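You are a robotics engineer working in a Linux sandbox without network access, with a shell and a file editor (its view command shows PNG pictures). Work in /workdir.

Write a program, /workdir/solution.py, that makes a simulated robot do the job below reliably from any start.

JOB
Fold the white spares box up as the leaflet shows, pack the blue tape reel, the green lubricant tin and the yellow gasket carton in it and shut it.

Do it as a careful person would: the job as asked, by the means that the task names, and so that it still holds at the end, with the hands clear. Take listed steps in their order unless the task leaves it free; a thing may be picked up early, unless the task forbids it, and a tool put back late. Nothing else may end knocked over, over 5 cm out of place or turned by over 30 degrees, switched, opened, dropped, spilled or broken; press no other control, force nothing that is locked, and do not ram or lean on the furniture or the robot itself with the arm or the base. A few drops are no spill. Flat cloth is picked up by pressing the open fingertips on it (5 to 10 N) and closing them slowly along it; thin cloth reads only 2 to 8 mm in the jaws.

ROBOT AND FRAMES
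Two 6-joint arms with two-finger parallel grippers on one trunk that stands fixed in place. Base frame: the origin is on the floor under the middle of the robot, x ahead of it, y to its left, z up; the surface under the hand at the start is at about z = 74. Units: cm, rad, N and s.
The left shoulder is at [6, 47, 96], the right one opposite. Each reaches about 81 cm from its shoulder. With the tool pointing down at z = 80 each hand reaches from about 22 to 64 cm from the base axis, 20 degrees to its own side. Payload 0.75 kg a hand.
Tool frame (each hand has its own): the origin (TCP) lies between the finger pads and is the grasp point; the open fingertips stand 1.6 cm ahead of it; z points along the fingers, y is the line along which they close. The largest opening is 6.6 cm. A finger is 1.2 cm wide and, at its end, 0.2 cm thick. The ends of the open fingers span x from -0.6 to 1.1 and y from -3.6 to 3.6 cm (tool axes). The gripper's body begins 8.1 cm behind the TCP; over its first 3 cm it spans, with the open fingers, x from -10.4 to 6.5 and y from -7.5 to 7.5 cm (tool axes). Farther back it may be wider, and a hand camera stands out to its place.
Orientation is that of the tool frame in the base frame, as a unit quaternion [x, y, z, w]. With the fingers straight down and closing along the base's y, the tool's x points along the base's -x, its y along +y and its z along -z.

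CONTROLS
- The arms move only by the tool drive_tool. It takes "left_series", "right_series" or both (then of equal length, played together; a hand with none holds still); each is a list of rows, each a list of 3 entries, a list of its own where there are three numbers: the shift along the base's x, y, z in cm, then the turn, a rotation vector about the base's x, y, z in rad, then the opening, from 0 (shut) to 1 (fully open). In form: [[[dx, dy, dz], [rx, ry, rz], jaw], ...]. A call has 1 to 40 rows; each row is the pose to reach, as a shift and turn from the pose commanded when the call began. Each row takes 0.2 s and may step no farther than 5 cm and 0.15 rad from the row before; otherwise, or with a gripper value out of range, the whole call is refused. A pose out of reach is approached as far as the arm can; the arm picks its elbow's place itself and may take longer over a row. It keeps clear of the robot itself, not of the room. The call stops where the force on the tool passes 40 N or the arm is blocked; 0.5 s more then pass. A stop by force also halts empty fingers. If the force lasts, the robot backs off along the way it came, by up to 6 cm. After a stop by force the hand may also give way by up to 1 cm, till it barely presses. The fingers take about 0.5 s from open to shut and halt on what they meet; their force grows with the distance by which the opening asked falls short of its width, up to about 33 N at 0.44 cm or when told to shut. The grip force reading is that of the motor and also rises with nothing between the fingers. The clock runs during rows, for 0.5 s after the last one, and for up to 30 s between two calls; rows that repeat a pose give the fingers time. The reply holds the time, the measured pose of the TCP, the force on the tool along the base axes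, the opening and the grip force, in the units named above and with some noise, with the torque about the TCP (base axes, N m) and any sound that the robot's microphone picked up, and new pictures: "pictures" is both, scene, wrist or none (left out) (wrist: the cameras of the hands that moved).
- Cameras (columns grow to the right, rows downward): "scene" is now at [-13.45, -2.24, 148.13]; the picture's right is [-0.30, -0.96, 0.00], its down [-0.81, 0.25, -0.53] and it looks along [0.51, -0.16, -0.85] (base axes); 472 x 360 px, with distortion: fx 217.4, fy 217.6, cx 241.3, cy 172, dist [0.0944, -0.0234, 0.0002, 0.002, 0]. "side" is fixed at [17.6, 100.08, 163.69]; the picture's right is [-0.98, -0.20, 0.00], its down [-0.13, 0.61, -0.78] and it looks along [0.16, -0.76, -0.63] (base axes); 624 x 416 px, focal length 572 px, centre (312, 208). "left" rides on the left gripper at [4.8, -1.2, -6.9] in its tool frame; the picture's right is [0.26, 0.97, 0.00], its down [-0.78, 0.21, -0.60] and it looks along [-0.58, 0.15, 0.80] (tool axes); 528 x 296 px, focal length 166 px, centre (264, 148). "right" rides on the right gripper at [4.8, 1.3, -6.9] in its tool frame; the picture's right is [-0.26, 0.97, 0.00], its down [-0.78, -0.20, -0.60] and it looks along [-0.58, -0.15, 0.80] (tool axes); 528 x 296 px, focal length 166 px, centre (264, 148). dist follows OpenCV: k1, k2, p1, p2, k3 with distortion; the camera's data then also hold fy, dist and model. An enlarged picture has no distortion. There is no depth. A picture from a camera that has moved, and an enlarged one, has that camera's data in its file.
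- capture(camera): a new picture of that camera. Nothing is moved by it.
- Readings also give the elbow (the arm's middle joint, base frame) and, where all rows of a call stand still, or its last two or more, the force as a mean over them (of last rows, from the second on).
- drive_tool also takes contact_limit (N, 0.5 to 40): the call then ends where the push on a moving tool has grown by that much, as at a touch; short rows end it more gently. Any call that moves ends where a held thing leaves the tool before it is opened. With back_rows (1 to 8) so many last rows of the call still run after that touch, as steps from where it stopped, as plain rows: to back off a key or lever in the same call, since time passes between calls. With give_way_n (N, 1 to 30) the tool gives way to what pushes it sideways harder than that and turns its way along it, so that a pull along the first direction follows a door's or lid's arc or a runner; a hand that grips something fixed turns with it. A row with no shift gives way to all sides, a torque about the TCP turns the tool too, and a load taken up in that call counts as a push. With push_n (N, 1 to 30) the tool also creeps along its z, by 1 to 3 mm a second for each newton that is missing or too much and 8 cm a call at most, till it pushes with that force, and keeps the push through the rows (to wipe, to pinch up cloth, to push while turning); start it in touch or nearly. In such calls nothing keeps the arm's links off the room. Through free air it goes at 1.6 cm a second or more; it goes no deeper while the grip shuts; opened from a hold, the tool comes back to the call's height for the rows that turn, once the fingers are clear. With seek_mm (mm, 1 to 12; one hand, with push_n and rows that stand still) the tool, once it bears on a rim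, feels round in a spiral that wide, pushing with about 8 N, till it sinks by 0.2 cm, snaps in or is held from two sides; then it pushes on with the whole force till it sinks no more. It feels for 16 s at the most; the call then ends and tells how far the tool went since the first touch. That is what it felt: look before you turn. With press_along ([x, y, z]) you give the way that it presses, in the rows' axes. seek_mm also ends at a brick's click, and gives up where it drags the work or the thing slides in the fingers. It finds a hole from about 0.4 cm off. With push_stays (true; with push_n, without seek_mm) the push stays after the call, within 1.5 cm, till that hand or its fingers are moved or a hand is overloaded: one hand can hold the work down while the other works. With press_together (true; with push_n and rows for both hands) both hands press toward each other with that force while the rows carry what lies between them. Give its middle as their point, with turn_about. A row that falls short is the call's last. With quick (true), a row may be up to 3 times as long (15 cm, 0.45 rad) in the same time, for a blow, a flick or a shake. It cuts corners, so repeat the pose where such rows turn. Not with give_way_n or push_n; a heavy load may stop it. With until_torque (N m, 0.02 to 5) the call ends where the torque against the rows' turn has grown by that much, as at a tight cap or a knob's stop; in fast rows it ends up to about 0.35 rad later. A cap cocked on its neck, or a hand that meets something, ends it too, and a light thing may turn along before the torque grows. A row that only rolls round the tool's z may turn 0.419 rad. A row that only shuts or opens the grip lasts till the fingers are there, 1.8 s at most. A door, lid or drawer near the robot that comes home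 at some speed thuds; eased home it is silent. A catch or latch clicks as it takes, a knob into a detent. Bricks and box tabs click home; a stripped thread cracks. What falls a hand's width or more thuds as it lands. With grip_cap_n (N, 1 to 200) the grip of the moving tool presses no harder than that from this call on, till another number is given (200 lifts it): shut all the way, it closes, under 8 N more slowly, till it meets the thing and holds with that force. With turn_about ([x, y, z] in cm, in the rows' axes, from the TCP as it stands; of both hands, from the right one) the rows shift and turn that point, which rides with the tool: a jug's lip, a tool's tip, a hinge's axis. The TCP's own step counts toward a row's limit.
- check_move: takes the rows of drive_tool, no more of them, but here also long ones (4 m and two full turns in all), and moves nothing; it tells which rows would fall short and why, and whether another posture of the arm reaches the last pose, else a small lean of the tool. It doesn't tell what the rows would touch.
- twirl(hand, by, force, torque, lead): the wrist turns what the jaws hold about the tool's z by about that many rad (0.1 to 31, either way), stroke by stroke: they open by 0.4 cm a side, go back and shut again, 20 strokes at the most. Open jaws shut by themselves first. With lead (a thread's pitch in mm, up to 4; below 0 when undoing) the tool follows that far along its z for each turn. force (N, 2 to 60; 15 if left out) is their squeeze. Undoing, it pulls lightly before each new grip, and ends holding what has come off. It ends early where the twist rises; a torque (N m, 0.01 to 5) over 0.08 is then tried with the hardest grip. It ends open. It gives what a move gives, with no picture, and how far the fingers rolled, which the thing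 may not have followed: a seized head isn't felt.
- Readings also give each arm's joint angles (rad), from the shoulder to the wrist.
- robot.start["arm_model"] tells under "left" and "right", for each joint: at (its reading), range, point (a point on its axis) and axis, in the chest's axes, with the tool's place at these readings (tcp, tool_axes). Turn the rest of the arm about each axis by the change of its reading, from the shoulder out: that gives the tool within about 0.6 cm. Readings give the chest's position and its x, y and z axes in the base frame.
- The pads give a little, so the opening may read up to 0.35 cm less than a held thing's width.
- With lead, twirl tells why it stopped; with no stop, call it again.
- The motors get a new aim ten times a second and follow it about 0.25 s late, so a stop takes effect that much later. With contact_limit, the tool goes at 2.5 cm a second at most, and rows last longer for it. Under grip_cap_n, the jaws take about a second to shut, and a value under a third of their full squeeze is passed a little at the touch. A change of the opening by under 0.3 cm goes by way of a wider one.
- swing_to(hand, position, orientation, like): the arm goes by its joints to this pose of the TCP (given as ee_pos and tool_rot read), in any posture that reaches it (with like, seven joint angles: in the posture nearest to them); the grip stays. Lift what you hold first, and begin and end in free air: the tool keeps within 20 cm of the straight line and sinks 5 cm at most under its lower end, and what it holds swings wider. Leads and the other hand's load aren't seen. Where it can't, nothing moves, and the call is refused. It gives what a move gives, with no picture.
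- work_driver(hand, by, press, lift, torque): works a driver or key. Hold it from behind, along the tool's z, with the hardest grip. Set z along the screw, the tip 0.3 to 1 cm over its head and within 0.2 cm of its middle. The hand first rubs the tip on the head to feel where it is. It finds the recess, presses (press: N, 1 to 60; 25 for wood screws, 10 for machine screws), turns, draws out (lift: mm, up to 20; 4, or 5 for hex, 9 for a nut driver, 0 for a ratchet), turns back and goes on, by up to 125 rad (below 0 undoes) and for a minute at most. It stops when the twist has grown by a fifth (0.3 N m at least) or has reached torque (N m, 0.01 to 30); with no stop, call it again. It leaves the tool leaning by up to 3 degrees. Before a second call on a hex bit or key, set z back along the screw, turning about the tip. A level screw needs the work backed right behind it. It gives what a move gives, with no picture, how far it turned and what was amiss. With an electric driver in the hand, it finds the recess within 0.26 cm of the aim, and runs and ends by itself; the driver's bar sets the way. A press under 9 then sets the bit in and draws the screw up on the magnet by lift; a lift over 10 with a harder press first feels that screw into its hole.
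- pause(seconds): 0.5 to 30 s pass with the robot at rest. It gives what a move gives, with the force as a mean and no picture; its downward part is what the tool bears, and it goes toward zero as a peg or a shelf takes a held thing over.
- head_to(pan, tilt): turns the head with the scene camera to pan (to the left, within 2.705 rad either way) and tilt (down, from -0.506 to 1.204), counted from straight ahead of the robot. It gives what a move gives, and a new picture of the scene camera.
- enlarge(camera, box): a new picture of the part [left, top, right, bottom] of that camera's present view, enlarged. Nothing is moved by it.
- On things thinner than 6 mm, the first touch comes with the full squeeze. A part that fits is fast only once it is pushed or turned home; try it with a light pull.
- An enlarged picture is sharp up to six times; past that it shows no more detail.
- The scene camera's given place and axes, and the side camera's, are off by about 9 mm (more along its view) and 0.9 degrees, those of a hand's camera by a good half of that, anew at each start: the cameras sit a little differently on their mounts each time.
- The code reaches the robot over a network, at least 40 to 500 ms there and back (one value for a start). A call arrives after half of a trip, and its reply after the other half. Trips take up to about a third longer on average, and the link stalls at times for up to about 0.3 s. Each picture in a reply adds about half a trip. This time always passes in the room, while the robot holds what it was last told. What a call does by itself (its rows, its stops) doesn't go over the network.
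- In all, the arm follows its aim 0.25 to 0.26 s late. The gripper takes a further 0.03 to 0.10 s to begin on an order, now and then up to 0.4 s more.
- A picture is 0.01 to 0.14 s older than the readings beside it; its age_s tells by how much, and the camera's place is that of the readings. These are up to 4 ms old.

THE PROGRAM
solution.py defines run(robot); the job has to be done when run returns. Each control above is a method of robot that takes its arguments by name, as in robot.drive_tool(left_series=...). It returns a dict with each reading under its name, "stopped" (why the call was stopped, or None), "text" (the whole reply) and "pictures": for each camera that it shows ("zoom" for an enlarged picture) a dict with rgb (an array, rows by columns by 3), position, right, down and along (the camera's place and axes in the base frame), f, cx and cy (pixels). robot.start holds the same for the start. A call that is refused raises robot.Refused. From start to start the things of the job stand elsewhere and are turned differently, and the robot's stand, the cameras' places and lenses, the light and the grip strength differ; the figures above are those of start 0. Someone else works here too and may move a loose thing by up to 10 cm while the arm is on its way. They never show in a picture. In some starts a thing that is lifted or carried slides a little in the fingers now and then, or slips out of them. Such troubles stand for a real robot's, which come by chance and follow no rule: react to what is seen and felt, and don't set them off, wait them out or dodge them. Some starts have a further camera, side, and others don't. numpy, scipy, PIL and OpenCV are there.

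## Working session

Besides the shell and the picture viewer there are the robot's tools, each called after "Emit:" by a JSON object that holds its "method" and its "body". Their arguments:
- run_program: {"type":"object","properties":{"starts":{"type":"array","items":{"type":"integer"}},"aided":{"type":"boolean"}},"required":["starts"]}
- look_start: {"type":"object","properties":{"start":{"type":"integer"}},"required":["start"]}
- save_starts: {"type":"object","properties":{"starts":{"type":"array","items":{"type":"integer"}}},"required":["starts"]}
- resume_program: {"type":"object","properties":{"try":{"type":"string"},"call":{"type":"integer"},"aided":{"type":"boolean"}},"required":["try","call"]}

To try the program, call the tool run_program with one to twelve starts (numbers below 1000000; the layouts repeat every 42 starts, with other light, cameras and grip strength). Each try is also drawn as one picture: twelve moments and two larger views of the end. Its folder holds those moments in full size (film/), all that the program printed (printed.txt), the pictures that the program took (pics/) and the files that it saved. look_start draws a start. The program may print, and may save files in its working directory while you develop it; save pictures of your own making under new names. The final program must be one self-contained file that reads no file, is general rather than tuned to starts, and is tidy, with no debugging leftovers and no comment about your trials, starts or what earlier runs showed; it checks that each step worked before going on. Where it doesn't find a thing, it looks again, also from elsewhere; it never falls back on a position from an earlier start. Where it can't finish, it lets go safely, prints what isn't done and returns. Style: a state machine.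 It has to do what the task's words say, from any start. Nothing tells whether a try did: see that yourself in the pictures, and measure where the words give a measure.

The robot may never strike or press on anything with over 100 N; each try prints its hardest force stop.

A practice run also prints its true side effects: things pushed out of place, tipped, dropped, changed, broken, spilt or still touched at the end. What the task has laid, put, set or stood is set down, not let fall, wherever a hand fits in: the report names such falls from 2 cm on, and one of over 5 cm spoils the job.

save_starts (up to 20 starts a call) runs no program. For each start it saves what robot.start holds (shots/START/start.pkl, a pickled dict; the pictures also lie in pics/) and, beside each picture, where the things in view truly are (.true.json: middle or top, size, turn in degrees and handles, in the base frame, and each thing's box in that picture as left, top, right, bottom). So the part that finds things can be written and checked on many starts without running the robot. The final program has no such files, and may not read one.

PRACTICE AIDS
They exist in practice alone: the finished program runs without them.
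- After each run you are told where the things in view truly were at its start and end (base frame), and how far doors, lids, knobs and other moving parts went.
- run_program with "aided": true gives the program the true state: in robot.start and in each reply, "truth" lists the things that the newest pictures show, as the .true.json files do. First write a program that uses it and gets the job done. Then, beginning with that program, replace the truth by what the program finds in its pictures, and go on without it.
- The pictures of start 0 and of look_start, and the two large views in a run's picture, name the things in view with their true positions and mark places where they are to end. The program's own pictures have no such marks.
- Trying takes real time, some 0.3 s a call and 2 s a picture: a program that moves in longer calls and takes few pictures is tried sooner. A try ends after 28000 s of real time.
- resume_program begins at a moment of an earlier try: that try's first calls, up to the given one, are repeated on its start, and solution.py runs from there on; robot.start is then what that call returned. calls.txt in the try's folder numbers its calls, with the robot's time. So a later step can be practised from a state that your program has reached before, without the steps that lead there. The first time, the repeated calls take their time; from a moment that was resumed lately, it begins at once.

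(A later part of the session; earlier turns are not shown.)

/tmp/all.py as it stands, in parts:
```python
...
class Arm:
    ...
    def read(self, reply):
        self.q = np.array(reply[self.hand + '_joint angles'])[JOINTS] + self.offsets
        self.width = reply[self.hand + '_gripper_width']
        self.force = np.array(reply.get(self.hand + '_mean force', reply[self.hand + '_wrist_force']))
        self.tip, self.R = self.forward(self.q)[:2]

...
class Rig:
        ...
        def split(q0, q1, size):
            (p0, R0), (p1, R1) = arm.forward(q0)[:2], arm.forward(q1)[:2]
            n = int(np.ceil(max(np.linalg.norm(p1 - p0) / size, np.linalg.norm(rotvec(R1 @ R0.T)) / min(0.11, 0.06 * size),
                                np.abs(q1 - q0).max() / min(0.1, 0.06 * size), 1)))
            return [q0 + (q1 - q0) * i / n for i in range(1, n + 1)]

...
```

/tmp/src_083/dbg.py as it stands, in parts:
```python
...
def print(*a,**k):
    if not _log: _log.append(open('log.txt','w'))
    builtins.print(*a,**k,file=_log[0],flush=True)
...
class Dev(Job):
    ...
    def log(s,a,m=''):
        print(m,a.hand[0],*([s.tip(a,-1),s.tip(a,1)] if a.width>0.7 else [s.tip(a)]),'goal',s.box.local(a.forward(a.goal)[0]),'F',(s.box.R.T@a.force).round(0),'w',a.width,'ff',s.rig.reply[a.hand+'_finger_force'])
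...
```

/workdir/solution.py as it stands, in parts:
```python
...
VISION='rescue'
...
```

```bash
cd /workdir; cat > tools/rolls.py <<'E'
import sys,re
skip=int(sys.argv[1])
for d in sys.argv[2:]:
    txt=open(f'/workdir/runs/{d}/log.txt').read()
    b=[b for b in txt.split('== ')[1:] if 'pair roll' in b][0]
    print('##',d,b.split('\n')[0]); k=0
    for l in b.split('\n')[1:]:
        if re.search('price|track|VISION|pair|left the tool',l) and '#' not in l: continue
        l=re.sub(r'\s+',' ',l).replace('[ ','[').replace(' ]',']').replace('. ',' ').replace('.]',']').strip()
        l=re.sub(r'goal \[.*?\] ','',l)
        if l.startswith('r ['): print(re.sub(r'\[-\d\.\d+ ','[',l)[2:],end=' '); continue
        k+=1
        if k>skip and l: print(l[:150])
E
python3 tools/rolls.py 9 091_start9 091_start2; for s in 16 20 3 4 6 11; do echo $s again $(grep -c again runs/091_start$s/log.txt); done
```

```text
## 091_start9 front call 456 t 1165 real 1074 spot [34.9  2.1  3.2  0. ]
[-5 6.3] [-5.1 6.4] [-7.8 3.2] [-4 -5 5] # 490 c[0.4 -0 0] t0 79 41 18 | s 77.6 76.7 e 88 88
[-3.6 5.2] [-3.5 5.3] [-6.5 2.7] [-4 -4 7] # 492 c[0.3 -0 0] t0 90 54 24 | s 80.9 80.2 e 101 104
[-3.1 3.5] [-3 4.6] [-6.2 3.3] [-8 -13 20] # 494 c[0.4 -0 0] t0 92 54 40 | s 83.3 83.6 e 103 106
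[-3.3 2.1] [-3.7 0.7] [-6.3 0.3] [-3 -3 4] # 496 c[0.3 -0 0] t0 88 63 93 | s 87.0 87.0 e 89 89
[-6.69 1.2] [-4.22 1.16] F [-4 -6 1] w 2.47 ff 3.1 # 502 c[0.6 -0.6 0] t0 87 50 100 | s 87.5 87.5 e 89 89
[-3 -6.54 2.49] [-3.18 1.47] F [-6 -10 1] w 3.51 ff 1.8 # 504 c[0.6 0.1 0.1] t0 87 52 99 | s 87.8 87.8 e 89 89
[-5.26 1.91] [-4.06 1.56] F [3 2 7] w 1.26 ff 32.9 # 507 c[0.7 1.3 0] t0 91 59 120 | s 87.7 87.7 e 90 90
[-5.16 1.99] [-3.96 1.64] F [3 2 16] w 1.25 ff 32.8 # 509 c[0.7 1.3 0] t0 91 59 120 | s 87.7 87.7 e 90 90
[-5.19 1.93] [-3.96 1.58] F [3 2 15] w 1.28 ff 14.7 # 511 c[0.7 1.3 0] t0 91 60 120 | s 87.7 87.7 e 90 90
[-5.2 1.94] [-3.95 1.58] F [-0 -3 15] w 1.3 ff 10.6 # 513 c[0.7 1.3 0] t0 91 60 119 | s 87.8 87.8 e 90 90
[-5.28 1.57] [-3 -3.9 1.17] F [2 0 13] w 1.44 ff 7.6 # 515 c[0.7 1.3 0] t0 91 60 119 | s 87.8 87.8 e 90 90
again 1.5 -18
[-6.1 1.98] [-3.59 1.2] F [-2 -3 -0] w 2.63 ff 1.9 # 518 c[0.5 0.6 0.1] t0 89 50 112 | s 87.8 87.8 e 90 90
[-5.67 2.92] [-3.17 2.11] F [2 2 1] w 2.63 ff 2.3 # 522 c[0.8 0.7 0.5] t4 89 49 110 | s 87.8 87.7 e 90 90
[-5.23 1.77] [-3.92 1.34] F [-1 -4 6] w 1.38 ff 32.3 # 525 c[0.5 1.3 0.1] t0 91 58 121 | s 87.9 87.9 e 90 90
[-5.07 1.73] [-3.77 1.32] F [3 3 14] w 1.37 ff 31.9 # 527 c[0.5 1.5 0] t0 91 58 121 | s 87.9 87.9 e 90 90
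[-5.1 1.72] [-3.74 1.28] F [-3 -6 14] w 1.43 ff 14.5 # 529 c[0.5 1.5 0] t0 91 60 120 | s 87.9 87.9 e 90 90
[-5.04 1.76] [-3.69 1.34] F [1 0 14] w 1.42 ff 10.4 # 531 c[0.5 1.5 0] t0 91 60 119 | s 87.9 87.9 e 90 90
[-5.09 1.72] [-3.7 1.28] F [2 1 13] w 1.46 ff 7.5 # 533 c[0.5 1.5 0] t0 91 60 119 | s 87.9 87.9 e 90 90
again 1.2 -30
[-5.9 1.95] [-3.41 1.13] F [4 6 -1] w 2.62 ff 1.7 # 536 c[0.5 0.8 0.1] t0 89 50 114 | s 87.9 87.9 e 90 90
[-5.65 2.94] [-3.24 1.9] F [-5 -9 2] w 2.62 ff 1.4 # 539 c[0.6 0.8 0.4] t3 89 49 116 | s 87.9 87.9 e 90 90
[-5.11 2.02] [-3.63 1.4] F [-1 -3 6] w 1.61 ff 30.2 # 542 c[0.4 1.7 0.1] t0 91 58 121 | s 88.0 88.0 e 90 90
[-4.88 1.99] [-3.41 1.39] F [3 3 15] w 1.59 ff 29.5 # 544 c[0.4 1.8 0] t0 91 59 121 | s 88.0 88.0 e 90 90
[-4.9 2] [-3.38 1.39] F [5 5 15] w 1.64 ff 13.9 # 546 c[0.4 1.8 0] t0 91 60 120 | s 88.1 88.0 e 90 90
[-4.93 1.95] [-3.44 1.35] F [-1 -6 13] w 1.61 ff 10.5 # 548 c[0.3 1.8 0] t0 91 60 119 | s 88.1 88.1 e 90 90
[-4.92 1.99] [-3.37 1.37] F [-3 -8 14] w 1.67 ff 7.9 # 550 c[0.3 1.8 0] t0 91 60 119 | s 88.1 88.1 e 90 90
again 1.2 -6
[-5.87 2.33] [-3.49 1.28] F [-5 -8 0] w 2.6 ff 1.8 # 553 c[0.5 0.8 0.2] t1 90 51 116 | s 88.1 88.1 e 90 90
[-5.22 2.77] [-2.63 2.54] F [1 2 1] w 2.6 ff 1.8 # 557 c[0.9 0.9 0.5] t4 87 46 105 | s 88.1 88.0 e 89 89
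[-4.92 1.92] [-4.07 1.82] F [-4 -6 3] w 0.86 ff 33.2 # 560 c[0.9 1.2 0.1] t0 91 58 121 | s 88.4 88.3 e 90 90
[-4.85 1.81] [-3.99 1.72] F [1 3 13] w 0.86 ff 33.1 # 562 c[0.9 1.3 0] t0 91 59 121 | s 88.4 88.3 e 90 90
[-4.85 1.92] [-3.93 1.82] F [-1 -0 11] w 0.93 ff 14.5 # 564 c[0.9 1.3 0] t0 91 60 120 | s 88.4 88.4 e 90 90
[-4.88 1.82] [-3.96 1.72] F [-2 -2 11] w 0.93 ff 10.3 # 566 c[0.9 1.3 0] t0 91 60 119 | s 88.4 88.4 e 90 90
[-4.89 1.82] [-3.95 1.72] F [-1 -1 10] w 0.94 ff 7.6 # 568 c[0.9 1.3 0] t0 91 60 119 | s 88.4 88.4 e 90 90
see 575 ([35.0, 4.1, 74.1], 3.0, 0) sideR 88 sideL 88 earFR 89 earFL 89 front 52 top 32 inner 72
## 091_start2 front call 582 t 1392 real 1308 spot [35.3  3.9  2.9  0. ]
[-5 6.3] [-5 6.2] [-7.7 3] [-4 -4 6] # 615 c[-0.1 -0.3 0.1] t0 87 39 11 | s 83.8 82.0 e 92 92
[-3.6 5.2] [-3.8 5.1] [-6.8 2.6] [-5 -7 6] # 617 c[-0.1 -0.3 0.1] t0 92 61 17 | s 83.5 82.7 e 107 104
[-3.1 3.5] [-3.1 4.5] [-6.3 3.3] [-8 -11 15] # 619 c[-0.1 -0.3 0.1] t0 91 60 37 | s 85.1 84.8 e 105 103
[-3.3 2.1] [-3.4 1.3] [-6.6 0.7] [-1 -3 4] # 621 c[-0.1 -0.3 0.1] t0 87 77 74 | s 88.2 88.2 e 89 89
[-6.41 1.29] [-3.88 1.27] F [-4 -7 2] w 2.53 ff 2.2 # 626 c[-0.2 -0.3 0.1] t0 87 69 82 | s 89.0 89.0 e 89 89
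[-6.62 2.23] [-3.26 1.18] F [-5 -9 2] w 3.52 ff 2.1 # 628 c[-0.2 0.1 0.3] t1 87 70 83 | s 89.0 89.0 e 89 89
[-5.29 1.8] [-4.01 1.41] F [-2 -6 7] w 1.34 ff 32.6 # 631 c[-0.2 1.2 0.2] t0 91 67 113 | s 88.9 88.9 e 90 90
[-5.27 1.76] [-3.98 1.38] F [-2 -7 15] w 1.34 ff 31.8 # 633 c[-0.2 1.2 0.1] t0 91 67 113 | s 88.9 88.9 e 90 90
[-5.22 1.76] [-3.95 1.4] F [3 1 16] w 1.33 ff 14.4 # 635 c[-0.2 1.2 0.1] t0 91 67 113 | s 88.9 88.9 e 90 90
[-5.25 1.71] [-3.96 1.34] F [-0 -4 15] w 1.34 ff 10.0 # 637 c[-0.2 1.2 0.1] t0 91 67 113 | s 88.9 88.9 e 90 90
[-5.39 1.41] [-3.97 0.99] F [-1 -4 13] w 1.48 ff 7.6 # 639 c[-0.2 1.2 0.1] t0 91 68 112 | s 88.9 88.9 e 90 90
again 1.5 -18
[-6.32 1.59] [-3.8 0.77] F [3 5 -1] w 2.65 ff 1.5 # 642 c[-0.2 0.4 0.2] t0 89 63 104 | s 88.9 88.9 e 90 90
[-5.82 3.05] [-3.34 2.24] F [-2 -5 3] w 2.61 ff 2.2 # 645 c[0.1 0.4 1] t6 88 60 102 | s 88.9 88.9 e 89 89
[-5.28 1.91] [-3.98 1.49] F [2 0 6] w 1.37 ff 32.9 # 648 c[-0.3 1.2 0.4] t2 91 66 114 | s 88.7 88.7 e 90 90
[-4.92 1.68] [-3.61 1.28] F [2 1 10] w 1.37 ff 33.1 # 650 c[-0.4 1.6 0.2] t1 91 66 114 | s 88.8 88.8 e 90 90
[-4.95 1.53] [-3.58 1.12] F [2 1 8] w 1.43 ff 16.2 # 652 c[-0.4 1.6 0.1] t0 91 66 114 | s 88.8 88.8 e 90 90
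[-4.94 1.53] [-3.58 1.13] F [4 5 9] w 1.42 ff 10.4 # 654 c[-0.4 1.6 0.1] t0 91 66 114 | s 88.8 88.8 e 90 90
[-5 1.51] [-3.61 1.09] F [-1 -4 8] w 1.46 ff 7.2 # 656 c[-0.4 1.6 0.1] t0 91 66 113 | s 88.8 88.8 e 90 90
again 1.2 -30
[-6.04 1.82] [-3.56 0.99] F [-2 -3 -1] w 2.61 ff 1.0 # 659 c[-0.4 0.7 0.3] t1 89 62 104 | s 88.8 88.8 e 90 90
[-5.73 2.45] [-3.27 1.48] F [-2 -5 1] w 2.64 ff 1.2 # 663 c[-0.3 0.9 0.6] t4 89 63 103 | s 88.8 88.8 e 90 90
[-4.75 2.26] [-3.44 1.76] F [-1 -3 8] w 1.4 ff 30.4 # 666 c[-0.7 1.7 0.4] t3 91 66 113 | s 88.7 88.7 e 90 90
[-4.66 1.69] [-3.22 1.18] F [4 4 13] w 1.53 ff 32.6 # 668 c[-0.7 2 0.1] t0 91 66 114 | s 88.7 88.7 e 90 90
[-4.63 1.73] [-3.17 1.21] F [5 6 13] w 1.55 ff 14.2 # 670 c[-0.7 2 0.1] t0 91 66 114 | s 88.7 88.7 e 90 90
[-4.66 1.71] [-3.18 1.19] F [1 -2 12] w 1.57 ff 10.5 # 672 c[-0.7 2 0.1] t0 91 66 114 | s 88.7 88.7 e 90 90
[-4.66 1.72] [-3.15 1.19] F [-1 -5 12] w 1.6 ff 8.2 # 674 c[-0.7 2 0.1] t0 91 66 113 | s 88.7 88.7 e 90 90
again 1.2 -6
[-5.56 2.51] [-3.19 1.57] F [-3 -5 2] w 2.55 ff 2.7 # 677 c[-0.3 1.2 0.2] t0 88 62 102 | s 88.6 88.7 e 90 90
[-5.24 2.59] [-2.68 2.32] F [4 6 -4] w 2.57 ff 1.5 # 680 c[0.1 1 0.4] t2 87 58 93 | s 88.6 88.7 e 89 89
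[-4.51 2.27] [-3.67 2.19] F [1 2 2] w 0.85 ff 33.2 # 683 c[0.1 1.5 0.2] t0 91 65 115 | s 88.6 88.7 e 90 90
[-4.5 2.21] [-3.64 2.13] F [-2 -3 11] w 0.86 ff 32.9 # 685 c[0.1 1.5 0.1] t0 91 66 114 | s 88.6 88.7 e 90 90
[-4.56 2.11] [-3.65 2.02] F [-2 -2 12] w 0.92 ff 14.3 # 687 c[0.1 1.5 0.1] t0 90 66 114 | s 88.6 88.7 e 90 90
[-4.57 2.11] [-3.64 2.02] F [-1 -2 12] w 0.93 ff 9.9 # 689 c[0.1 1.5 0.1] t0 90 66 114 | s 88.6 88.7 e 90 90
[-4.61 2.01] [-3.67 1.91] F [-1 -1 10] w 0.94 ff 7.6 # 691 c[0.1 1.5 0.1] t0 90 66 113 | s 88.6 88.7 e 90 90
see 698 ([36.0, 5.2, 74.2], 4.0, 0) sideR 89 sideL 89 earFR 89 earFL 89 front 52 top 42 inner 68
16 again 0
20 again 0
3 again 0
4 again 0
6 again 0
11 again 0
```

```bash
cd /workdir; ls; wc -l src/*.py; cat src/steps.py
```

```text
build.sh
cache
pics
runs
shots
solution.py
src
start0
tools
   239 src/arm.py
    42 src/base0.py
   174 src/calib.py
   120 src/dbg.py
    33 src/exp0.py
     3 src/exp_halt.py
    90 src/exp_lift.py
    25 src/exp_roll.py
   171 src/find.py
    17 src/geom0.py
    52 src/head.py
   417 src/job.py
    27 src/kin0.py
   636 src/steps.py
    91 src/track.py
   340 src/vision.py
   233 src/work.py
  2710 total


# ---------------------------------------------------------------- the folds
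PIN_FORCE, PINCH_FORCE, HOLD_FORCE, PRISE_FORCE = 24.0, 15.0, 20.0, 8.0
FEED = 0.22                      # the share of a crease's force that is pushed with before it is felt
CREASE_STIFFNESS = 0.035        # N cm for each degree of spring and each cm of crease


def spring(angle, rest=0.0):
    """By how many degrees a crease springs back from this angle."""
    return float(np.clip(angle - rest, 0, 7.6 + 0.39 * angle))


class Flap:
    """A panel to fold: the middle of its crease, the way out from there, its length and width, and its parent's normal."""

    def __init__(self, name, crease, out, length, width, up=UP):
        self.name, self.out, self.length, self.width, self.up = name, out, length, width, up
        self.crease, self.along = np.array([*crease, CARD / 2][:3]), np.cross(up, out)

    def normal(self, angle):
        """The way in which its outer face is pushed to fold it."""
        return self.up * np.cos(np.radians(angle)) - self.out * np.sin(np.radians(angle))

    def face(self, angle, radius, offset=0.0, off=0.0):
        """A point of its outer face, or `off` that face."""
        return self.crease + offset * self.along + radius * self.normal(angle - 90) - (CARD / 2 + off) * self.normal(angle)

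    def angle_at(self, point, off=0.0):
        """The angle at which the point lies so far off its outer face."""
        x, y = (point - self.crease) @ self.out, (point - self.crease) @ self.up
        return (np.degrees(np.arctan2(y, x) + np.arcsin(min((CARD / 2 + off) / np.hypot(x, y), 1))) + 90) % 360 - 90

    def push(self, angle, rest, radius):
        return self.normal(angle) * spring(angle, rest) * CREASE_STIFFNESS * self.width / radius


SIDES = [Flap('sideL', (-9.15, 0), -U, 4.37, 11.1), Flap('sideR', (9.15, 0), U, 4.37, 11.1)]
WINGS = [Flap('wingL', (-8.7, 16.7), -U, 3.55, 9.5), Flap('wingR', (8.7, 16.7), U, 3.55, 9.5)]
FRONT = Flap('inner', (0, -10.86), -V, 4.06, 17.6)
CREASED, HALF_ROLLED, ROLLED = ({'front': wall, 'top': top, 'inner': inner} for wall, top, inner in ((22, 24, 13), (52, 55, 30), (89, 80, 99)))
SHUT = {'back': 87, 'lid': 92, 'flap': 86}


def on_front(wall, top, inner, radius):
    """A point of the inner panel's outer face, with the front's three creases at these angles."""
    return folded({'front': wall, 'top': top, 'inner': inner}, 'inner', 0, -10.88 - radius, 0)


def pressing(slope, force):
    return force * FRONT.normal(slope)


class Folder(Bench):
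    """The folds. Each one first plans and yields its cost, so that it can be priced, and is carried out when it is run on."""

    def approach(self, arm, pose, width, back, near=0.9):
        """Brings the hand from afar to a pose, by way of the one `back`."""
        self.travel(arm, arm.posture(*self.pose(*back)), width)
        self.go(arm, (pose[0] + near * unit(back[0] - pose[0]), pose[1]), step=2)
        self.rig.settle(arm)
        if np.linalg.norm(arm.tip - arm.forward(arm.goal)[0]) > 0.9:
            raise Failed(f'the {arm.hand} hand does not get to its place')
        self.go(arm, pose)

    def lift(self, flap, offsets=(0, 2, -2)):
        """Bends a flap that lies flat up a little: one finger pins the card, the other grips the flap's edge and rises."""
        opening = min(flap.length + 2.5, OPENING)
        tilt, top = -np.degrees(0.39 / opening), 30
        options = []
        for offset in offsets:
            pin = flap.crease + offset * flap.along - (opening - flap.length - 0.6) * flap.out + CARD / 2 * UP
            for arm, side, sway in product((self.left, self.right), (1, -1), (0, 7, -7)):
                first, last = (finger_at(pin, straddle(flap.out, t, side, sway), -side, w) for t, w in ((tilt, opening), (top, opening - 1)))
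                options.append((0.1 * abs(offset) + 0.5 * abs(sway), arm, [raised(first, 6), first, last], (pin, side, sway)))
        cost, arm, poses, (pin, side, sway), _ = self.only(self.rank(options, self.box.outline()), 'lift the ' + flap.name)
        yield cost
        print('   lift', flap.name, arm.hand, round(cost, 1), pin, side, sway)  #dev
        self.outcomes = [{flap.name: 12}]
        self.attempts[flap.name] += 1

        def pivot(moves, asked, **options):
            return self.trace(arm, [finger_at(pin, straddle(flap.out, t, side, sway), -side, w) for t, w in moves], asked, **options)

        self.park(self.other(arm))
        self.approach(arm, poses[1], opening, poses[0])
        self.bear(arm, -PIN_FORCE * UP)
        self.log(arm)  #dev
        for _ in range(4):
            drop = (self.tip(arm, -side) - self.tip(arm, side))[2]
            if 0.28 < drop < 0.39:
                break
            tilt += np.clip((drop - 0.33) * 14, -2.5, 2.5)
            pivot([(tilt, opening)], opening)
        self.log(arm)  #dev
        self.rig.grip(arm, 0, hold=0, grip_cap_n=PINCH_FORCE)
        self.log(arm)  #dev
        pin[:2], arm.pushing = self.tip(arm, -side)[:2], -side
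        pivot([(t, arm.width) for t in np.linspace(tilt, 0, 10)], 0)
        self.log(arm)  #dev
        for tilt, less in ((8, 0), (19, 0), (top, 4)):
            arm.push = self.box.R @ ((less - PIN_FORCE) * UP)
            pivot([(tilt, arm.width - 0.05)], 0, step=0.6)
            self.log(arm); self.peek(flap.crease, 8)  #dev
            if arm.width < flap.length - 0.6:
                break
        self.rig.anchor(arm)
        pin[:2] = self.tip(arm, -side)[:2]
        pivot([(tilt, w) for w in np.linspace(arm.width, OPENING, 4)[1:]], np.linspace(arm.width, OPENING, 4)[1:], pushes=-4 * UP)
        self.leave(arm)

    def only(self, ranked, what):
        if not ranked:
            raise NoWay(f'no hand can reach to {what}')
        return ranked[0]

    def pair(self, options, width, holds_of, card, what, together=None):
        """The best way to work with one hand while the other one holds the card down on one of the places."""
        holds, solved, best = {}, {}, (self.too_dear,)
        for cost, arm, poses, choice, path in self.rank(options, card, 6):
            other, order = self.other(arm), poses[:together]
            if other not in holds:
                holds[other] = holds_of(other, card)
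            for number, (hold_cost, hold, opening, finger) in enumerate(holds[other]):
                if cost + hold_cost > best[0]:
                    break
                least = 2.0 - 0.5 * np.log(best[0] - cost - hold_cost)
                tight = next((i for i, pose in enumerate(order) if hand_gap(pose, width, hold[1], opening) < least), None)
                if tight is not None:
                    order.insert(0, order.pop(tight))
                    continue
                if (other, number) not in solved:
                    solved[other, number] = self.arm_cost(other, hold)
                more, postures = solved[other, number]
                if cost + hold_cost + more < best[0]:
                    gap = min(self.arm_gap(arm, q, width, postures[1], opening) for q in path[:together])
                    total = cost + hold_cost + more + np.exp((2.0 - gap) / 0.5)
                    if total < best[0]:
                        best = (total, arm, poses, choice, (hold, opening, finger), cost, hold_cost + more, gap)
        if len(best) == 1:
            raise NoWay(f'the two hands cannot reach to {what}')
        yield best[0]
        print('   pair', what, best[1].hand, np.round([best[0], *best[5:]], 1), np.round(best[3], 2), 'hold', best[4][0][1][0], best[4][0][1][1][:, 2], best[4][1])  #dev
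        return best[1:5]

    def holds_on(self, places):
        return lambda arm, card: self.holds(arm, places, card)

    def holds(self, arm, places, card):
        """The ways to set both fingertips down side by side around one of the places: (cost, poses, opening)."""
        options, standing = [], card[card[:, 2] > self.box.origin[2] + 0.9]
        for cost, place in places:
            reach = self.box.R.T @ unit((self.box.world(place) - arm.points[0]) * [1, 1, 0])
            for slant, swing, side in product((10, 22, 32, 42), np.linspace(-1.2, 1.2, 7), (1, -1)):
                toward = turn(UP * swing) @ reach
                pose = (place + 0.15 * UP, axes(lean(slant, toward), side * toward))
                for width in (5.0, 3.0, 1.0):
                    if block_gap(standing, self.pose(*pose), finger_blocks(width)) > 0.6:
                        options.append((cost + (slant / 45) ** 2 + 0.4 * (5 - width) + self.hand_cost([pose], card),
                                        [back_off(raised(pose, 3), 4), pose], width, 0))
                        break
        return sorted(options, key=lambda o: o[0])

    def hold(self, arm, poses, width, finger, against):
        """Presses the card onto the table, and a little against the way in which it will be pushed."""
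        self.approach(arm, poses[1], width, poses[0])
        self.bear(arm, -HOLD_FORCE * UP - against, finger)

    def sweep(self, arm, flap, end, R, radius, offset=0.0, finger=0, width=OPENING, stride=16):
        """Pushes a panel round its crease, each stride from where the fingertip has got to; returns the angle reached."""
        def off(angle):
            return 0.0 if finger else 0.55 * abs(flap.normal(angle) @ R[:, 0]) + 0.2 * abs(flap.normal(angle) @ R[:, 1])

        rest, arm.pushing, share = self.box.angles[flap.name], finger, FEED
        angle = flap.angle_at(self.tip(arm, finger))
        for _ in range(40):
            tip = self.tip(arm, finger)
            out = np.linalg.norm(np.cross(tip - flap.crease, flap.along))
            print(f'[{flap.angle_at(tip, off(angle)):.0f} r{out:.1f} {share:.1f}]', end='')  #dev
            if out > flap.length + 0.3:
                break
            gain, angle = flap.angle_at(tip, off(angle)) - angle, flap.angle_at(tip, off(angle))
            if angle > end - 3:
                self.rig.take(self.robot.pause(seconds=5))
                self.log(arm); self.peek(flap.crease)  #dev
                break
            share = np.clip(share + 0.006 * (0.8 * (aim - angle + gain) - gain), 0.1, 1.6) if _ else share
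            aim = angle + np.clip(0.6 * (end - angle), 5, stride)
            self.rig.anchor(arm)
            if self.trace(arm, [finger_at(flap.face(aim, radius, offset, off(aim)), R, finger, width)], width, share * flap.push(aim, rest, radius)):
                break
        self.rig.anchor(arm)
        back = [finger_at(flap.face(a, radius, offset, off(a)), R, finger, width) for a in np.linspace(angle, 0.5 * angle, 5)[1:]]
        if out < flap.length + 0.3:
            self.trace(arm, back, pushes=np.outer([0.5, 0.2, 0, 0], share * flap.push(angle, rest, radius)), step=1.5)
        return angle

    def prise(self, arm, flap, R, finger, offset):
        """Pushes a slanted fingertip against the edge of a flat flap and leads it up; tells whether the edge stayed on it."""
        def beside(height):
            return finger_at(np.r_[(edge + 1.2 * flap.out)[:2], height], R, finger)

        edge = flap.face(0, flap.length, offset)
        self.go(arm, beside(0.1))
        self.bear(arm, -6 * UP, finger)
        self.rig.anchor(arm)
        self.trace(arm, [finger_at(np.r_[edge[:2], self.tip(arm, finger)[2]], R, finger)], pushes=-3 * UP - PRISE_FORCE * flap.out, step=0.5)
        miss = self.tip(arm, finger) - edge
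        print(f'   prise in {miss @ flap.out:.1f} z{miss[2]:.1f}', end='')  #dev
        for angle in (6, 12, 18, 26):
            self.rig.anchor(arm)
            self.trace(arm, [finger_at(flap.face(angle, flap.length, offset) + miss, R, finger)],
                       pushes=PRISE_FORCE * flap.normal(angle + 90) + UP, step=0.5)
            stayed = np.linalg.norm(np.cross(self.tip(arm, finger) - miss - flap.crease, flap.along)) > flap.length - 0.7
            print(f' {angle}:{np.linalg.norm(np.cross(self.tip(arm, finger) - miss - flap.crease, flap.along)) - flap.length:.1f},{flap.angle_at(self.tip(arm, finger) - miss):.0f}', end='')  #dev
            if not stayed:
                break
        print()  #dev
        self.rig.anchor(arm)
        self.go(arm, beside(self.tip(arm, finger)[2] + 0.2), push=np.zeros(3))
        self.rig.settle(arm, 0.3, 2)
        return stayed

    def fold(self, flap, angle, places, width=OPENING, offsets=(0, 2, -2)):
        """Prises a flap off the table, scoops it up with one finger and pushes it over to this angle."""
        start, slant, radius = max(self.box.angles[flap.name], 8), 45, flap.length - 1.1

        def stroke(offset, side, swing):
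            R = straddle(flap.out, -slant, side, 0, swing)
            points = [flap.face(a, flap.length, offset) + 1.1 * R[:, 2] for a in np.linspace(min(start, 90 - slant), 90 - slant, 4)]
            points[0][2] = max(points[0][2], 0.3)
            entry = np.r_[(flap.face(min(start, 90 - slant), flap.length, offset) + flap.out)[:2], points[0][2]]
            return ([finger_at(p, R, side) for p in [entry + 5 * UP, entry] + points]
                    + [finger_at(flap.face(a, radius, offset), R, side, width) for a in (90, angle)])

        options = [(0.1 * abs(offset) + (swing / 20) ** 2, arm, [stroke(offset, side, swing)[i] for i in (0, 1, 5, 6, 7)], (offset, side, swing))
                   for offset, arm, side, swing in product(offsets, (self.left, self.right), (1, -1), (0, 15, -15, 30, -30))]
        card = np.vstack([self.box.outline(**{flap.name: a}) for a in (start, 90, angle)])
        arm, _, (offset, side, swing), hold = yield from self.pair(options, width, self.holds_on(places), card, 'fold the ' + flap.name)
        other, poses = self.other(arm), stroke(offset, side, swing)
        self.outcomes = [{flap.name: 0.6 * angle, **{ear: -38 for ear in HINGES if PANELS[ear][0] == flap.name}}]
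        self.attempts[flap.name] += 1
        self.park(arm)
        self.hold(other, *hold, -3 * flap.out)
        self.approach(arm, poses[1], OPENING, poses[0])
        if start < 11:
            any(self.prise(arm, flap, poses[0][1], side, offset) for _ in range(3))
            self.go(arm, poses[1])
        arm.pushing = side
        self.trace(arm, poses[2:6], pushes=FEED * np.array([flap.push(a, start, radius) for a in np.linspace(start, 90 - slant, 4)]))
        self.sweep(arm, flap, angle, poses[0][1], radius, offset, side, width)
        self.leave(arm)
        self.leave(other)

    def fold_side(self, flap):
        places = [(0.05 * (6 + u), flap.out * u + v * V + CARD * UP) for u in (-5, -2.5, 0) for v in (-3, 0, 3)]
< truncated lines 285-413 >
...     options.append((0.1 * abs(tilt - 36) + (sway / 15) ** 2 + self.hand_cost([pose], card), [back_off(raised(pose, 3), 4), pose], 2.8, -side))
            return sorted(options, key=lambda o: o[0])

        edge = folded(self.box.angles, 'inner', 0, -14.92, 0)
        low = edge * [1, 1, 0] + max(0.45, edge[2] - 1.2) * UP
        stops = [(1, place, 45, OPENING, 0 * V) for place in (low - V + 6 * UP, low - V, low + 0.9 * V)]
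        stops += [(1, on_front(wall, top, 20, radius), 45, width, pressing(wall + top + 20, force))
                  for wall, top, radius, width, force in ((5, 5, 2.7, OPENING, 1), (20, 10, 1.8, OPENING, 2), (42, 12, 1.0, 4.8, 3), (45, 30, 1.1, 4.8, 6),
                                                          (45, 50, 1.3, 4.8, 6), (45, 68, 1.6, 4.8, 5))]
        stops += [(1, on_front(30, 25, 15, 2.7), 45, OPENING, 0 * V)]
        arm, _ = yield from self.stroke(-V, stops, holds, (4, -4, 5.5, -5.5), 'crease the front wall', [CREASED], (5, 8))
        self.leave(arm)
        self.leave(self.other(arm))

    def roll(self):
        """Pushes the front wall up, rolls its inner panel over the ears and pinches the two together."""
        def on_wall(angle, radius):
            return folded({'front': angle}, 'front', 0, -5.91 - radius, 0)

        wall = self.box.angles['front']
        low = on_wall(wall, 3.4) * [1, 1, 0] + max(0.4, on_wall(wall, 3.4)[2] - 0.5) * UP
        entry = low - 3 * V
        stops = [(1, place, 45, OPENING, 0 * V) for place in (entry + 6 * UP - 3 * V, entry, low)]
        stops += [(1, on_wall(angle, 3.3), 45, OPENING, pressing(angle, 2)) for angle in (max(wall, 35), 60, 84)]
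        stops += [(1, on_wall(45, 3.0), 45, OPENING, 0 * V), (1, np.array([0, -17.5, 3.0]), 45, OPENING, 0 * V)]
        top, inner = self.box.angles['top'], self.box.angles['inner']
        first = on_front(46, top, inner, 2.6)
        stops += [(-1, first - 2 * V, 50, 4.2, 0 * V), (-1, first, 50, 4.2, V)]
        stops += [(-1, on_front(*angles, 2.6), 50, 4.2, pressing(sum(angles), 3)) for angles in ((58, 38, 20), (70, 48, 28))]
        for angles, radius, height, down in (((80, 60, 35), 2.6, 2.6, 3), ((84, 85, 35), 2.8, 2.2, 4), ((87, 95, 48), 3.2, 1.8, 5)):
            place = on_front(*angles, radius)
            span = place - on_wall(angles[0], height)
            stops.append((-1, place, max(10, np.degrees(np.arctan2(span[2], span[1]))), np.linalg.norm(span), np.array([0, 0.5, -down])))
        stops += [(-1, np.array([0, v, w]), slant, width, -down * UP) for v, w, slant, width, down in
                  ((-3.4, 1.45, 0, 2.65, 3), (-3.5, 1.2, -18, 3.5, 3), (-5.1, 1.6, -18, 1.9, 6))]
        places = [(0.6 * v + 0.3 * abs(u + 3), np.array([u, v, CARD])) for u in (-3, -1.5, 0) for v in (1, 2.2, 3.4)]
        arm, pose = yield from self.stroke(-V, stops, self.holds_on(places), (-3,), 'roll the front wall', [HALF_ROLLED, ROLLED], (5, 14, 12), (0, -6, 6), 15)
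        self.rig.anchor(arm)
        self.rig.follow(arm, [arm.goal], push=np.zeros(3))
        self.leave(self.other(arm), 10)
        self.park(self.other(arm))
        for stop in stops[15:17]:
            self.rig.anchor(arm)
            self.trace(arm, [pose(stop)], stop[3], stop[4], hold=1)
            self.log(arm); self.peek((0, -6, 3), 12)  #dev
        self.latch(arm, pose)
        self.rig.anchor(arm)
        self.rig.follow(arm, [arm.goal], push=np.zeros(3), width=OPENING, hold=2)
        self.leave(arm)

    def latch(self, arm, pose):
        self.bear(arm, -6 * UP)
        self.rig.grip(arm, 0, hold=12, grip_cap_n=200)
        self.log(arm); self.peek((0, -6, 3), 12)  #dev
        self.rig.anchor(arm)
        self.bear(arm, -15 * UP, hold=2)
        self.log(arm); self.peek((0, -6, 3), 12)  #dev
        clicks = self.rig.clicks
        for force in (14, 9, 6):
            self.rig.grip(arm, 0, hold=3, grip_cap_n=force)
            self.log(arm); self.peek((0, -6, 3), 12)  #dev
            if self.rig.clicks > clicks:
                break

    def shut(self):
        """One hand pushes the lid over and backs the box; the other holds the front wall, then tucks the flap in behind it."""
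        def holds(arm, card):
            options = []
            for slant, swing, side in product((36, 44), (0, 0.25, -0.25), (1, -1)):
                toward = turn(UP * swing) @ V
                pose = (np.array([0, -5.2, 4.9]), axes(lean(slant, toward), side * toward))
                options.append((10 * swing ** 2 + self.hand_cost([pose], card), [back_off(raised(pose, 3), 4), pose], 0, 0))
            return sorted(options, key=lambda o: o[0])

        def pushing(total, radius, force, width=0.0, off=0.0):
            total = max(total, back + bent)
            wall = min(90, total - bent)
            push = force * turn(U * np.radians(total)) @ UP - 0.4 * force * UP * (total > 90)
            return -1, folded({'back': wall, 'lid': total - wall}, 'lid', 0, 10.22 + radius, -off), 42, width, push

        def backing(lid, gap=0.0):
            rise = np.radians(90 - lid)
            return -1, np.array([0, 1.25 + gap, 4.45 + (4.66 - gap) * np.tan(rise) + CARD / 2 / np.cos(rise)]), 42, OPENING, -1.0 * V - 2.0 * UP

        def tucking(lid, angle, radius, off=0.0):
            F = turn(U * np.radians(90 + lid))
            flap = Flap('flap', folded({'back': 90, 'lid': lid}, 'lid', 0, 21.0), F @ V, 3.45, 16.4, F @ UP)
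            off += 0.5 * abs(flap.normal(angle) @ R[:, 0])
            return (flap.face(angle, radius, 0, off), R), FEED * flap.push(angle, rest, radius)

        def lid_angle():
            return 90 - np.degrees(np.arctan2(max(self.tip(arm, finger)[2] for finger in (1, -1)) - 4.55, 4.6))

        def tuck(lid, angle, radius):
            self.box.origin += self.box.R @ V * max(0, self.tip(arm)[1] - was)
            self.rig.anchor(other)
            self.rig.anchor(arm)
            if self.together((other, *tucking(lid, angle, radius)), (arm, pose(backing(lid)), backing(lid)[4])):
                raise Failed('it took too much force to tuck the flap in')
            self.log(arm); self.log(other); self.peek((0, 0, 3), 14)  #dev

        back, bent, rest = (self.box.angles[name] for name in ('back', 'lid', 'flap'))
        first = pushing(0, 8.8, 0, 0, 1.8)
        stops = [(-1, first[1] + 5 * unit(V + UP), *first[2:]), first, pushing(62, 9, 0.5, 0, 0.3), pushing(78, 9, 1), pushing(93, 9, 1.5),
                 pushing(102, 8.5, 2), pushing(112, 8, 2, 2), pushing(125, 7.2, 2, OPENING), backing(50, 0.5), backing(58), backing(68)]
        arm, pose = yield from self.stroke(V, stops, holds, (0,), 'shut the lid', [SHUT, {'back': 55, 'lid': 45}], (4, 8), (0, 8, -8), last=9, back=90, lid=80)
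        other = self.other(arm)
        R = self.box.R.T @ other.forward(other.goal)[1]
        self.rig.anchor(other)
        self.go(other, (self.tip(other) + 0.6 * UP - 0.3 * V, None), (np.array([0, -10.5, 8.0]), R), push=np.zeros(3))
        for stop in stops[9:]:
            if lid_angle() < 46:
                raise Failed('the finger did not get behind the back wall')
            self.rig.anchor(arm)
            self.trace(arm, [pose(stop)], stop[3], stop[4])
            self.log(arm); self.peek((0, 0, 3), 14)  #dev
        self.go(other, tucking(68, rest, 2.9, 2.5)[0], tucking(68, rest, 2.9, 0.6)[0])
        self.rig.settle(other)
        was = self.tip(arm)[1]
        for angle, radius in (((2 * rest + 90) / 3, 2.8), ((rest + 180) / 3, 2.7), (92, 2.6), (102, 2.5), (102, 2.5)):
            tuck(68, angle, radius)
        for angle in (102, 102, 102, 104, 107, 110, 114):
            lid = lid_angle() + 5
            tuck(lid, angle, min(2.4, 10.78 * np.cos(np.radians(lid)) - 0.6))
            if lid_angle() > 75.5:
                break
        self.rig.anchor(other)
        self.go(other, (self.tip(other) - 2 * V + 0.3 * UP, None), push=np.zeros(3))
        self.peek((0, 0, 3), 14)  #dev
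        for _ in range(6):
            if arm.force[2] < 16:
                self.rig.anchor(arm)
                self.trace(arm, [pose(backing(min(lid_angle() + 9, 91), 0.2))], OPENING, -4 * UP)
                self.log(arm); self.peek((0, 0, 3), 14)  #dev
        self.leave(other)
        self.leave(arm)

    def wall_grasps(self):
        """The ways to grip a standing wall over its top edge: (cost, pose with the tray flat on the table)."""
        for (name, su), v, finger, tilt in product((('sideL', -1), ('sideR', 1)), (2.5, 0, -2), (1, -1), (0, 0.3, -0.3, 0.55, -0.55)):
            if self.box.angles[name] > 55 and self.box.angles['front'] < 85:
                F, t = panel_frames({name: self.box.angles[name]})[name]
                z = F @ [-su * np.cos(tilt), np.sin(tilt), 0]
                yield (0.15 * abs(v - 2.5) + 2 * tilt ** 2,
                       (F @ [su * 11.2, v, CARD / 2] + t, np.c_[np.cross(finger * F[:, 2], z), finger * F[:, 2], z]))
        if self.box.angles['front'] > 85:
            for u, finger, sway in product((0, 4, -4), (1, -1), (0, 15, -15, 30, -30)):
                yield 0.1 * abs(u) + (sway / 25) ** 2, (np.array([u, -5.58, 2.0]), straddle(V, 0, finger, sway))

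    def held_at(self, grasp, spot, ahead=0.0, height=0.0):
        """Where a grasp on the tray is with the box at this spot; the hand may tilt `ahead` of the tray."""
        F, t = panel_frames({'tilt': spot[3]})['base']
        there = self.box.at(*spot)
        return (self.box.local(there.world(F @ grasp[0] + t)) + height * UP,
                self.box.R.T @ there.R @ turn(-U * np.radians(spot[3] + ahead)) @ grasp[1])

    def take_wall(self, ways, what):
        """Grips a wall so that the box can be led along one of the ways: (cost, [(spot, ahead), ...])."""
        options = [(cost + more, arm, [back_off(self.held_at(grasp, self.box.spot), 5), self.held_at(grasp, self.box.spot)]
                    + [self.held_at(grasp, *stop) for stop in way], (grasp, way))
                   for (cost, grasp), arm, (more, way) in product(self.wall_grasps(), (self.left, self.right), ways)]
        cost, arm, poses, (grasp, way), _ = self.only(self.rank(options, np.zeros((1, 3))), what)
        yield cost
        print('   ', what, arm.hand, round(cost, 1), grasp[0], grasp[1][:, 2], way[-1])  #dev
        self.park(self.other(arm))
        self.approach(arm, poses[1], 3.0, poses[0], near=3)
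        self.rig.grip(arm, 0, grip_cap_n=200)
        self.log(arm)  #dev
        return arm, grasp, way

    def let_go(self, arm, grasp, tilt):
        """Takes the box's place from the hand that holds it, and leaves it."""
        self.rig.settle(arm, 0.2, 2)
        self.log(arm)  #dev
        F, t = panel_frames({'tilt': tilt})['base']
        across = arm.R @ grasp[1].T @ U
        self.box.R = turn(UP * np.arctan2(across[1], across[0]))
        self.box.origin[:2] = (arm.tip - self.box.R @ (F @ grasp[0] + t))[:2]
        self.box.angles['tilt'] = tilt
        self.rig.grip(arm, 4.0)
        self.rig.move(arm, (arm.tip - 4.5 * arm.R[:, 2], None), step=2, push=np.zeros(3))

    def carry(self, spot):
        """Takes the box by a wall and slides it toward this spot, as far as one grip allows."""
        was = self.box.spot
        change = spot - was
        change[2] = (change[2] + 180) % 360 - 180

        def way(part, bend):
            return [(was + p * change * [1, 1, 1, 0] + [bend * np.sin(np.pi * p / part), 0, 0, min(1.0, 2 * p) * change[3]], 0, 0.5)
                    for p in np.linspace(0, part, 5)]

        ways = {(part, bend): 12 * (1 - part) - 0.2 * bend + min(10, self.card_cost(*(self.box.at(*s[0]) for s in way(part, bend)[1:-1])))
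                for part, bend in product((1, 0.75, 0.5), (0, -3))}
        best = [min(((part, 0), (part, -3)), key=ways.get) for part in (1, 0.75, 0.5)]
        arm, grasp, stops = yield from self.take_wall([(ways[key], way(*key)) for key in best], 'carry the box')
        stopped = self.go(arm, *[self.held_at(grasp, *stop) for stop in stops], self.held_at(grasp, stops[-1][0]), step=1.5)
        if stopped:
            self.rig.anchor(arm)
        self.let_go(arm, grasp, stops[-1][0][3])

    def raise_back(self):
        """Tips the tray over its back crease till the back wall is square to it; the box then rests on its lid."""
        def tipped(tilt, ahead=0.0):
            return np.r_[self.box.spot[:3], tilt], ahead

        slid = self.box.at(*self.box.world(3 * V)[:2], self.box.spot[2])
        way = [tipped(43, 17), tipped(70, 20), tipped(92, -2), tipped(50)]
        arm, grasp, _ = yield from self.take_wall([(self.card_cost(slid), way)], 'tip the box')
        self.outcomes = [{'back': 43}] + [HALF_ROLLED] * (not self.fixed)
        self.go(arm, self.held_at(grasp, *tipped(0), 0.3), step=1.5)
        for tilt, ahead, down, on in ((18, 12, 0, 0), (38, 20, 1, 0), (58, 28, 3, 0), (72, 18, 9, 2), (86, 4, 10, 2)):
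            self.rig.anchor(arm)
            self.go(arm, self.held_at(grasp, *tipped(tilt, ahead)), push=self.box.R @ (on * V - down * UP), step=1.5)
            self.log(arm); self.peek((0, 8, 4))  #dev
        for _ in range(5):
            if arm.width < 1.0:
                break
            self.rig.anchor(arm)
            self.go(arm, (self.tip(arm) + V, self.held_at(grasp, *tipped(90))[1]))
            self.log(arm); self.peek((0, 8, 4))  #dev
        self.rig.take(self.robot.pause(seconds=4))
        self.rig.anchor(arm)
        self.go(arm, self.held_at(grasp, *tipped(75, 8)), push=np.zeros(3), step=1.5)
        self.go(arm, self.held_at(grasp, *tipped(50)), step=1.5)
        self.box.angles['back'] = 50
        self.let_go(arm, grasp, 50)

    def drag(self, spot):
        """Slides the blank, pressing on its base, so that its middle comes to this spot."""
        way = self.box.R.T @ np.r_[spot[:2] - self.box.origin[:2], 0]
        options = []
        for arm, u, slant, roll in product((self.left, self.right), (0, 4, -4), (0, 12, 24), np.radians(np.arange(0, 360, 45))):
            place = np.array([u, 3, CARD + 0.1])
            reach = self.box.R.T @ unit((self.box.world(place) - arm.points[0]) * [1, 1, 0])
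            pose = (place, axes(lean(slant, reach), turn(UP * roll) @ reach))
            options.append((0.3 * abs(u) + (slant / 20) ** 2, arm, [raised(pose, 6), pose, (place + way, pose[1])], None))
        cost, arm, poses, _, _ = self.only(self.rank(options, self.box.outline()), 'slide the blank')
        yield cost
        self.park(self.other(arm))
        self.approach(arm, poses[1], 0, poses[0])
        self.rig.bear(arm, -12 * UP)
        self.log(arm)  #dev
        way = self.box.R @ way
        start, goal = arm.tip, arm.tip + way
        for _ in range(20):
            left = (goal - arm.tip) * [1, 1, 0]
            if left @ unit(way) < 0.8:
                break
            self.rig.move(arm, (arm.tip + left * min(1, 4 / np.linalg.norm(left)), None), step=0.8, push=3 * unit(way) - 12 * UP)
        self.box.origin[:2] += (arm.tip - start)[:2]
        self.leave(arm)
```

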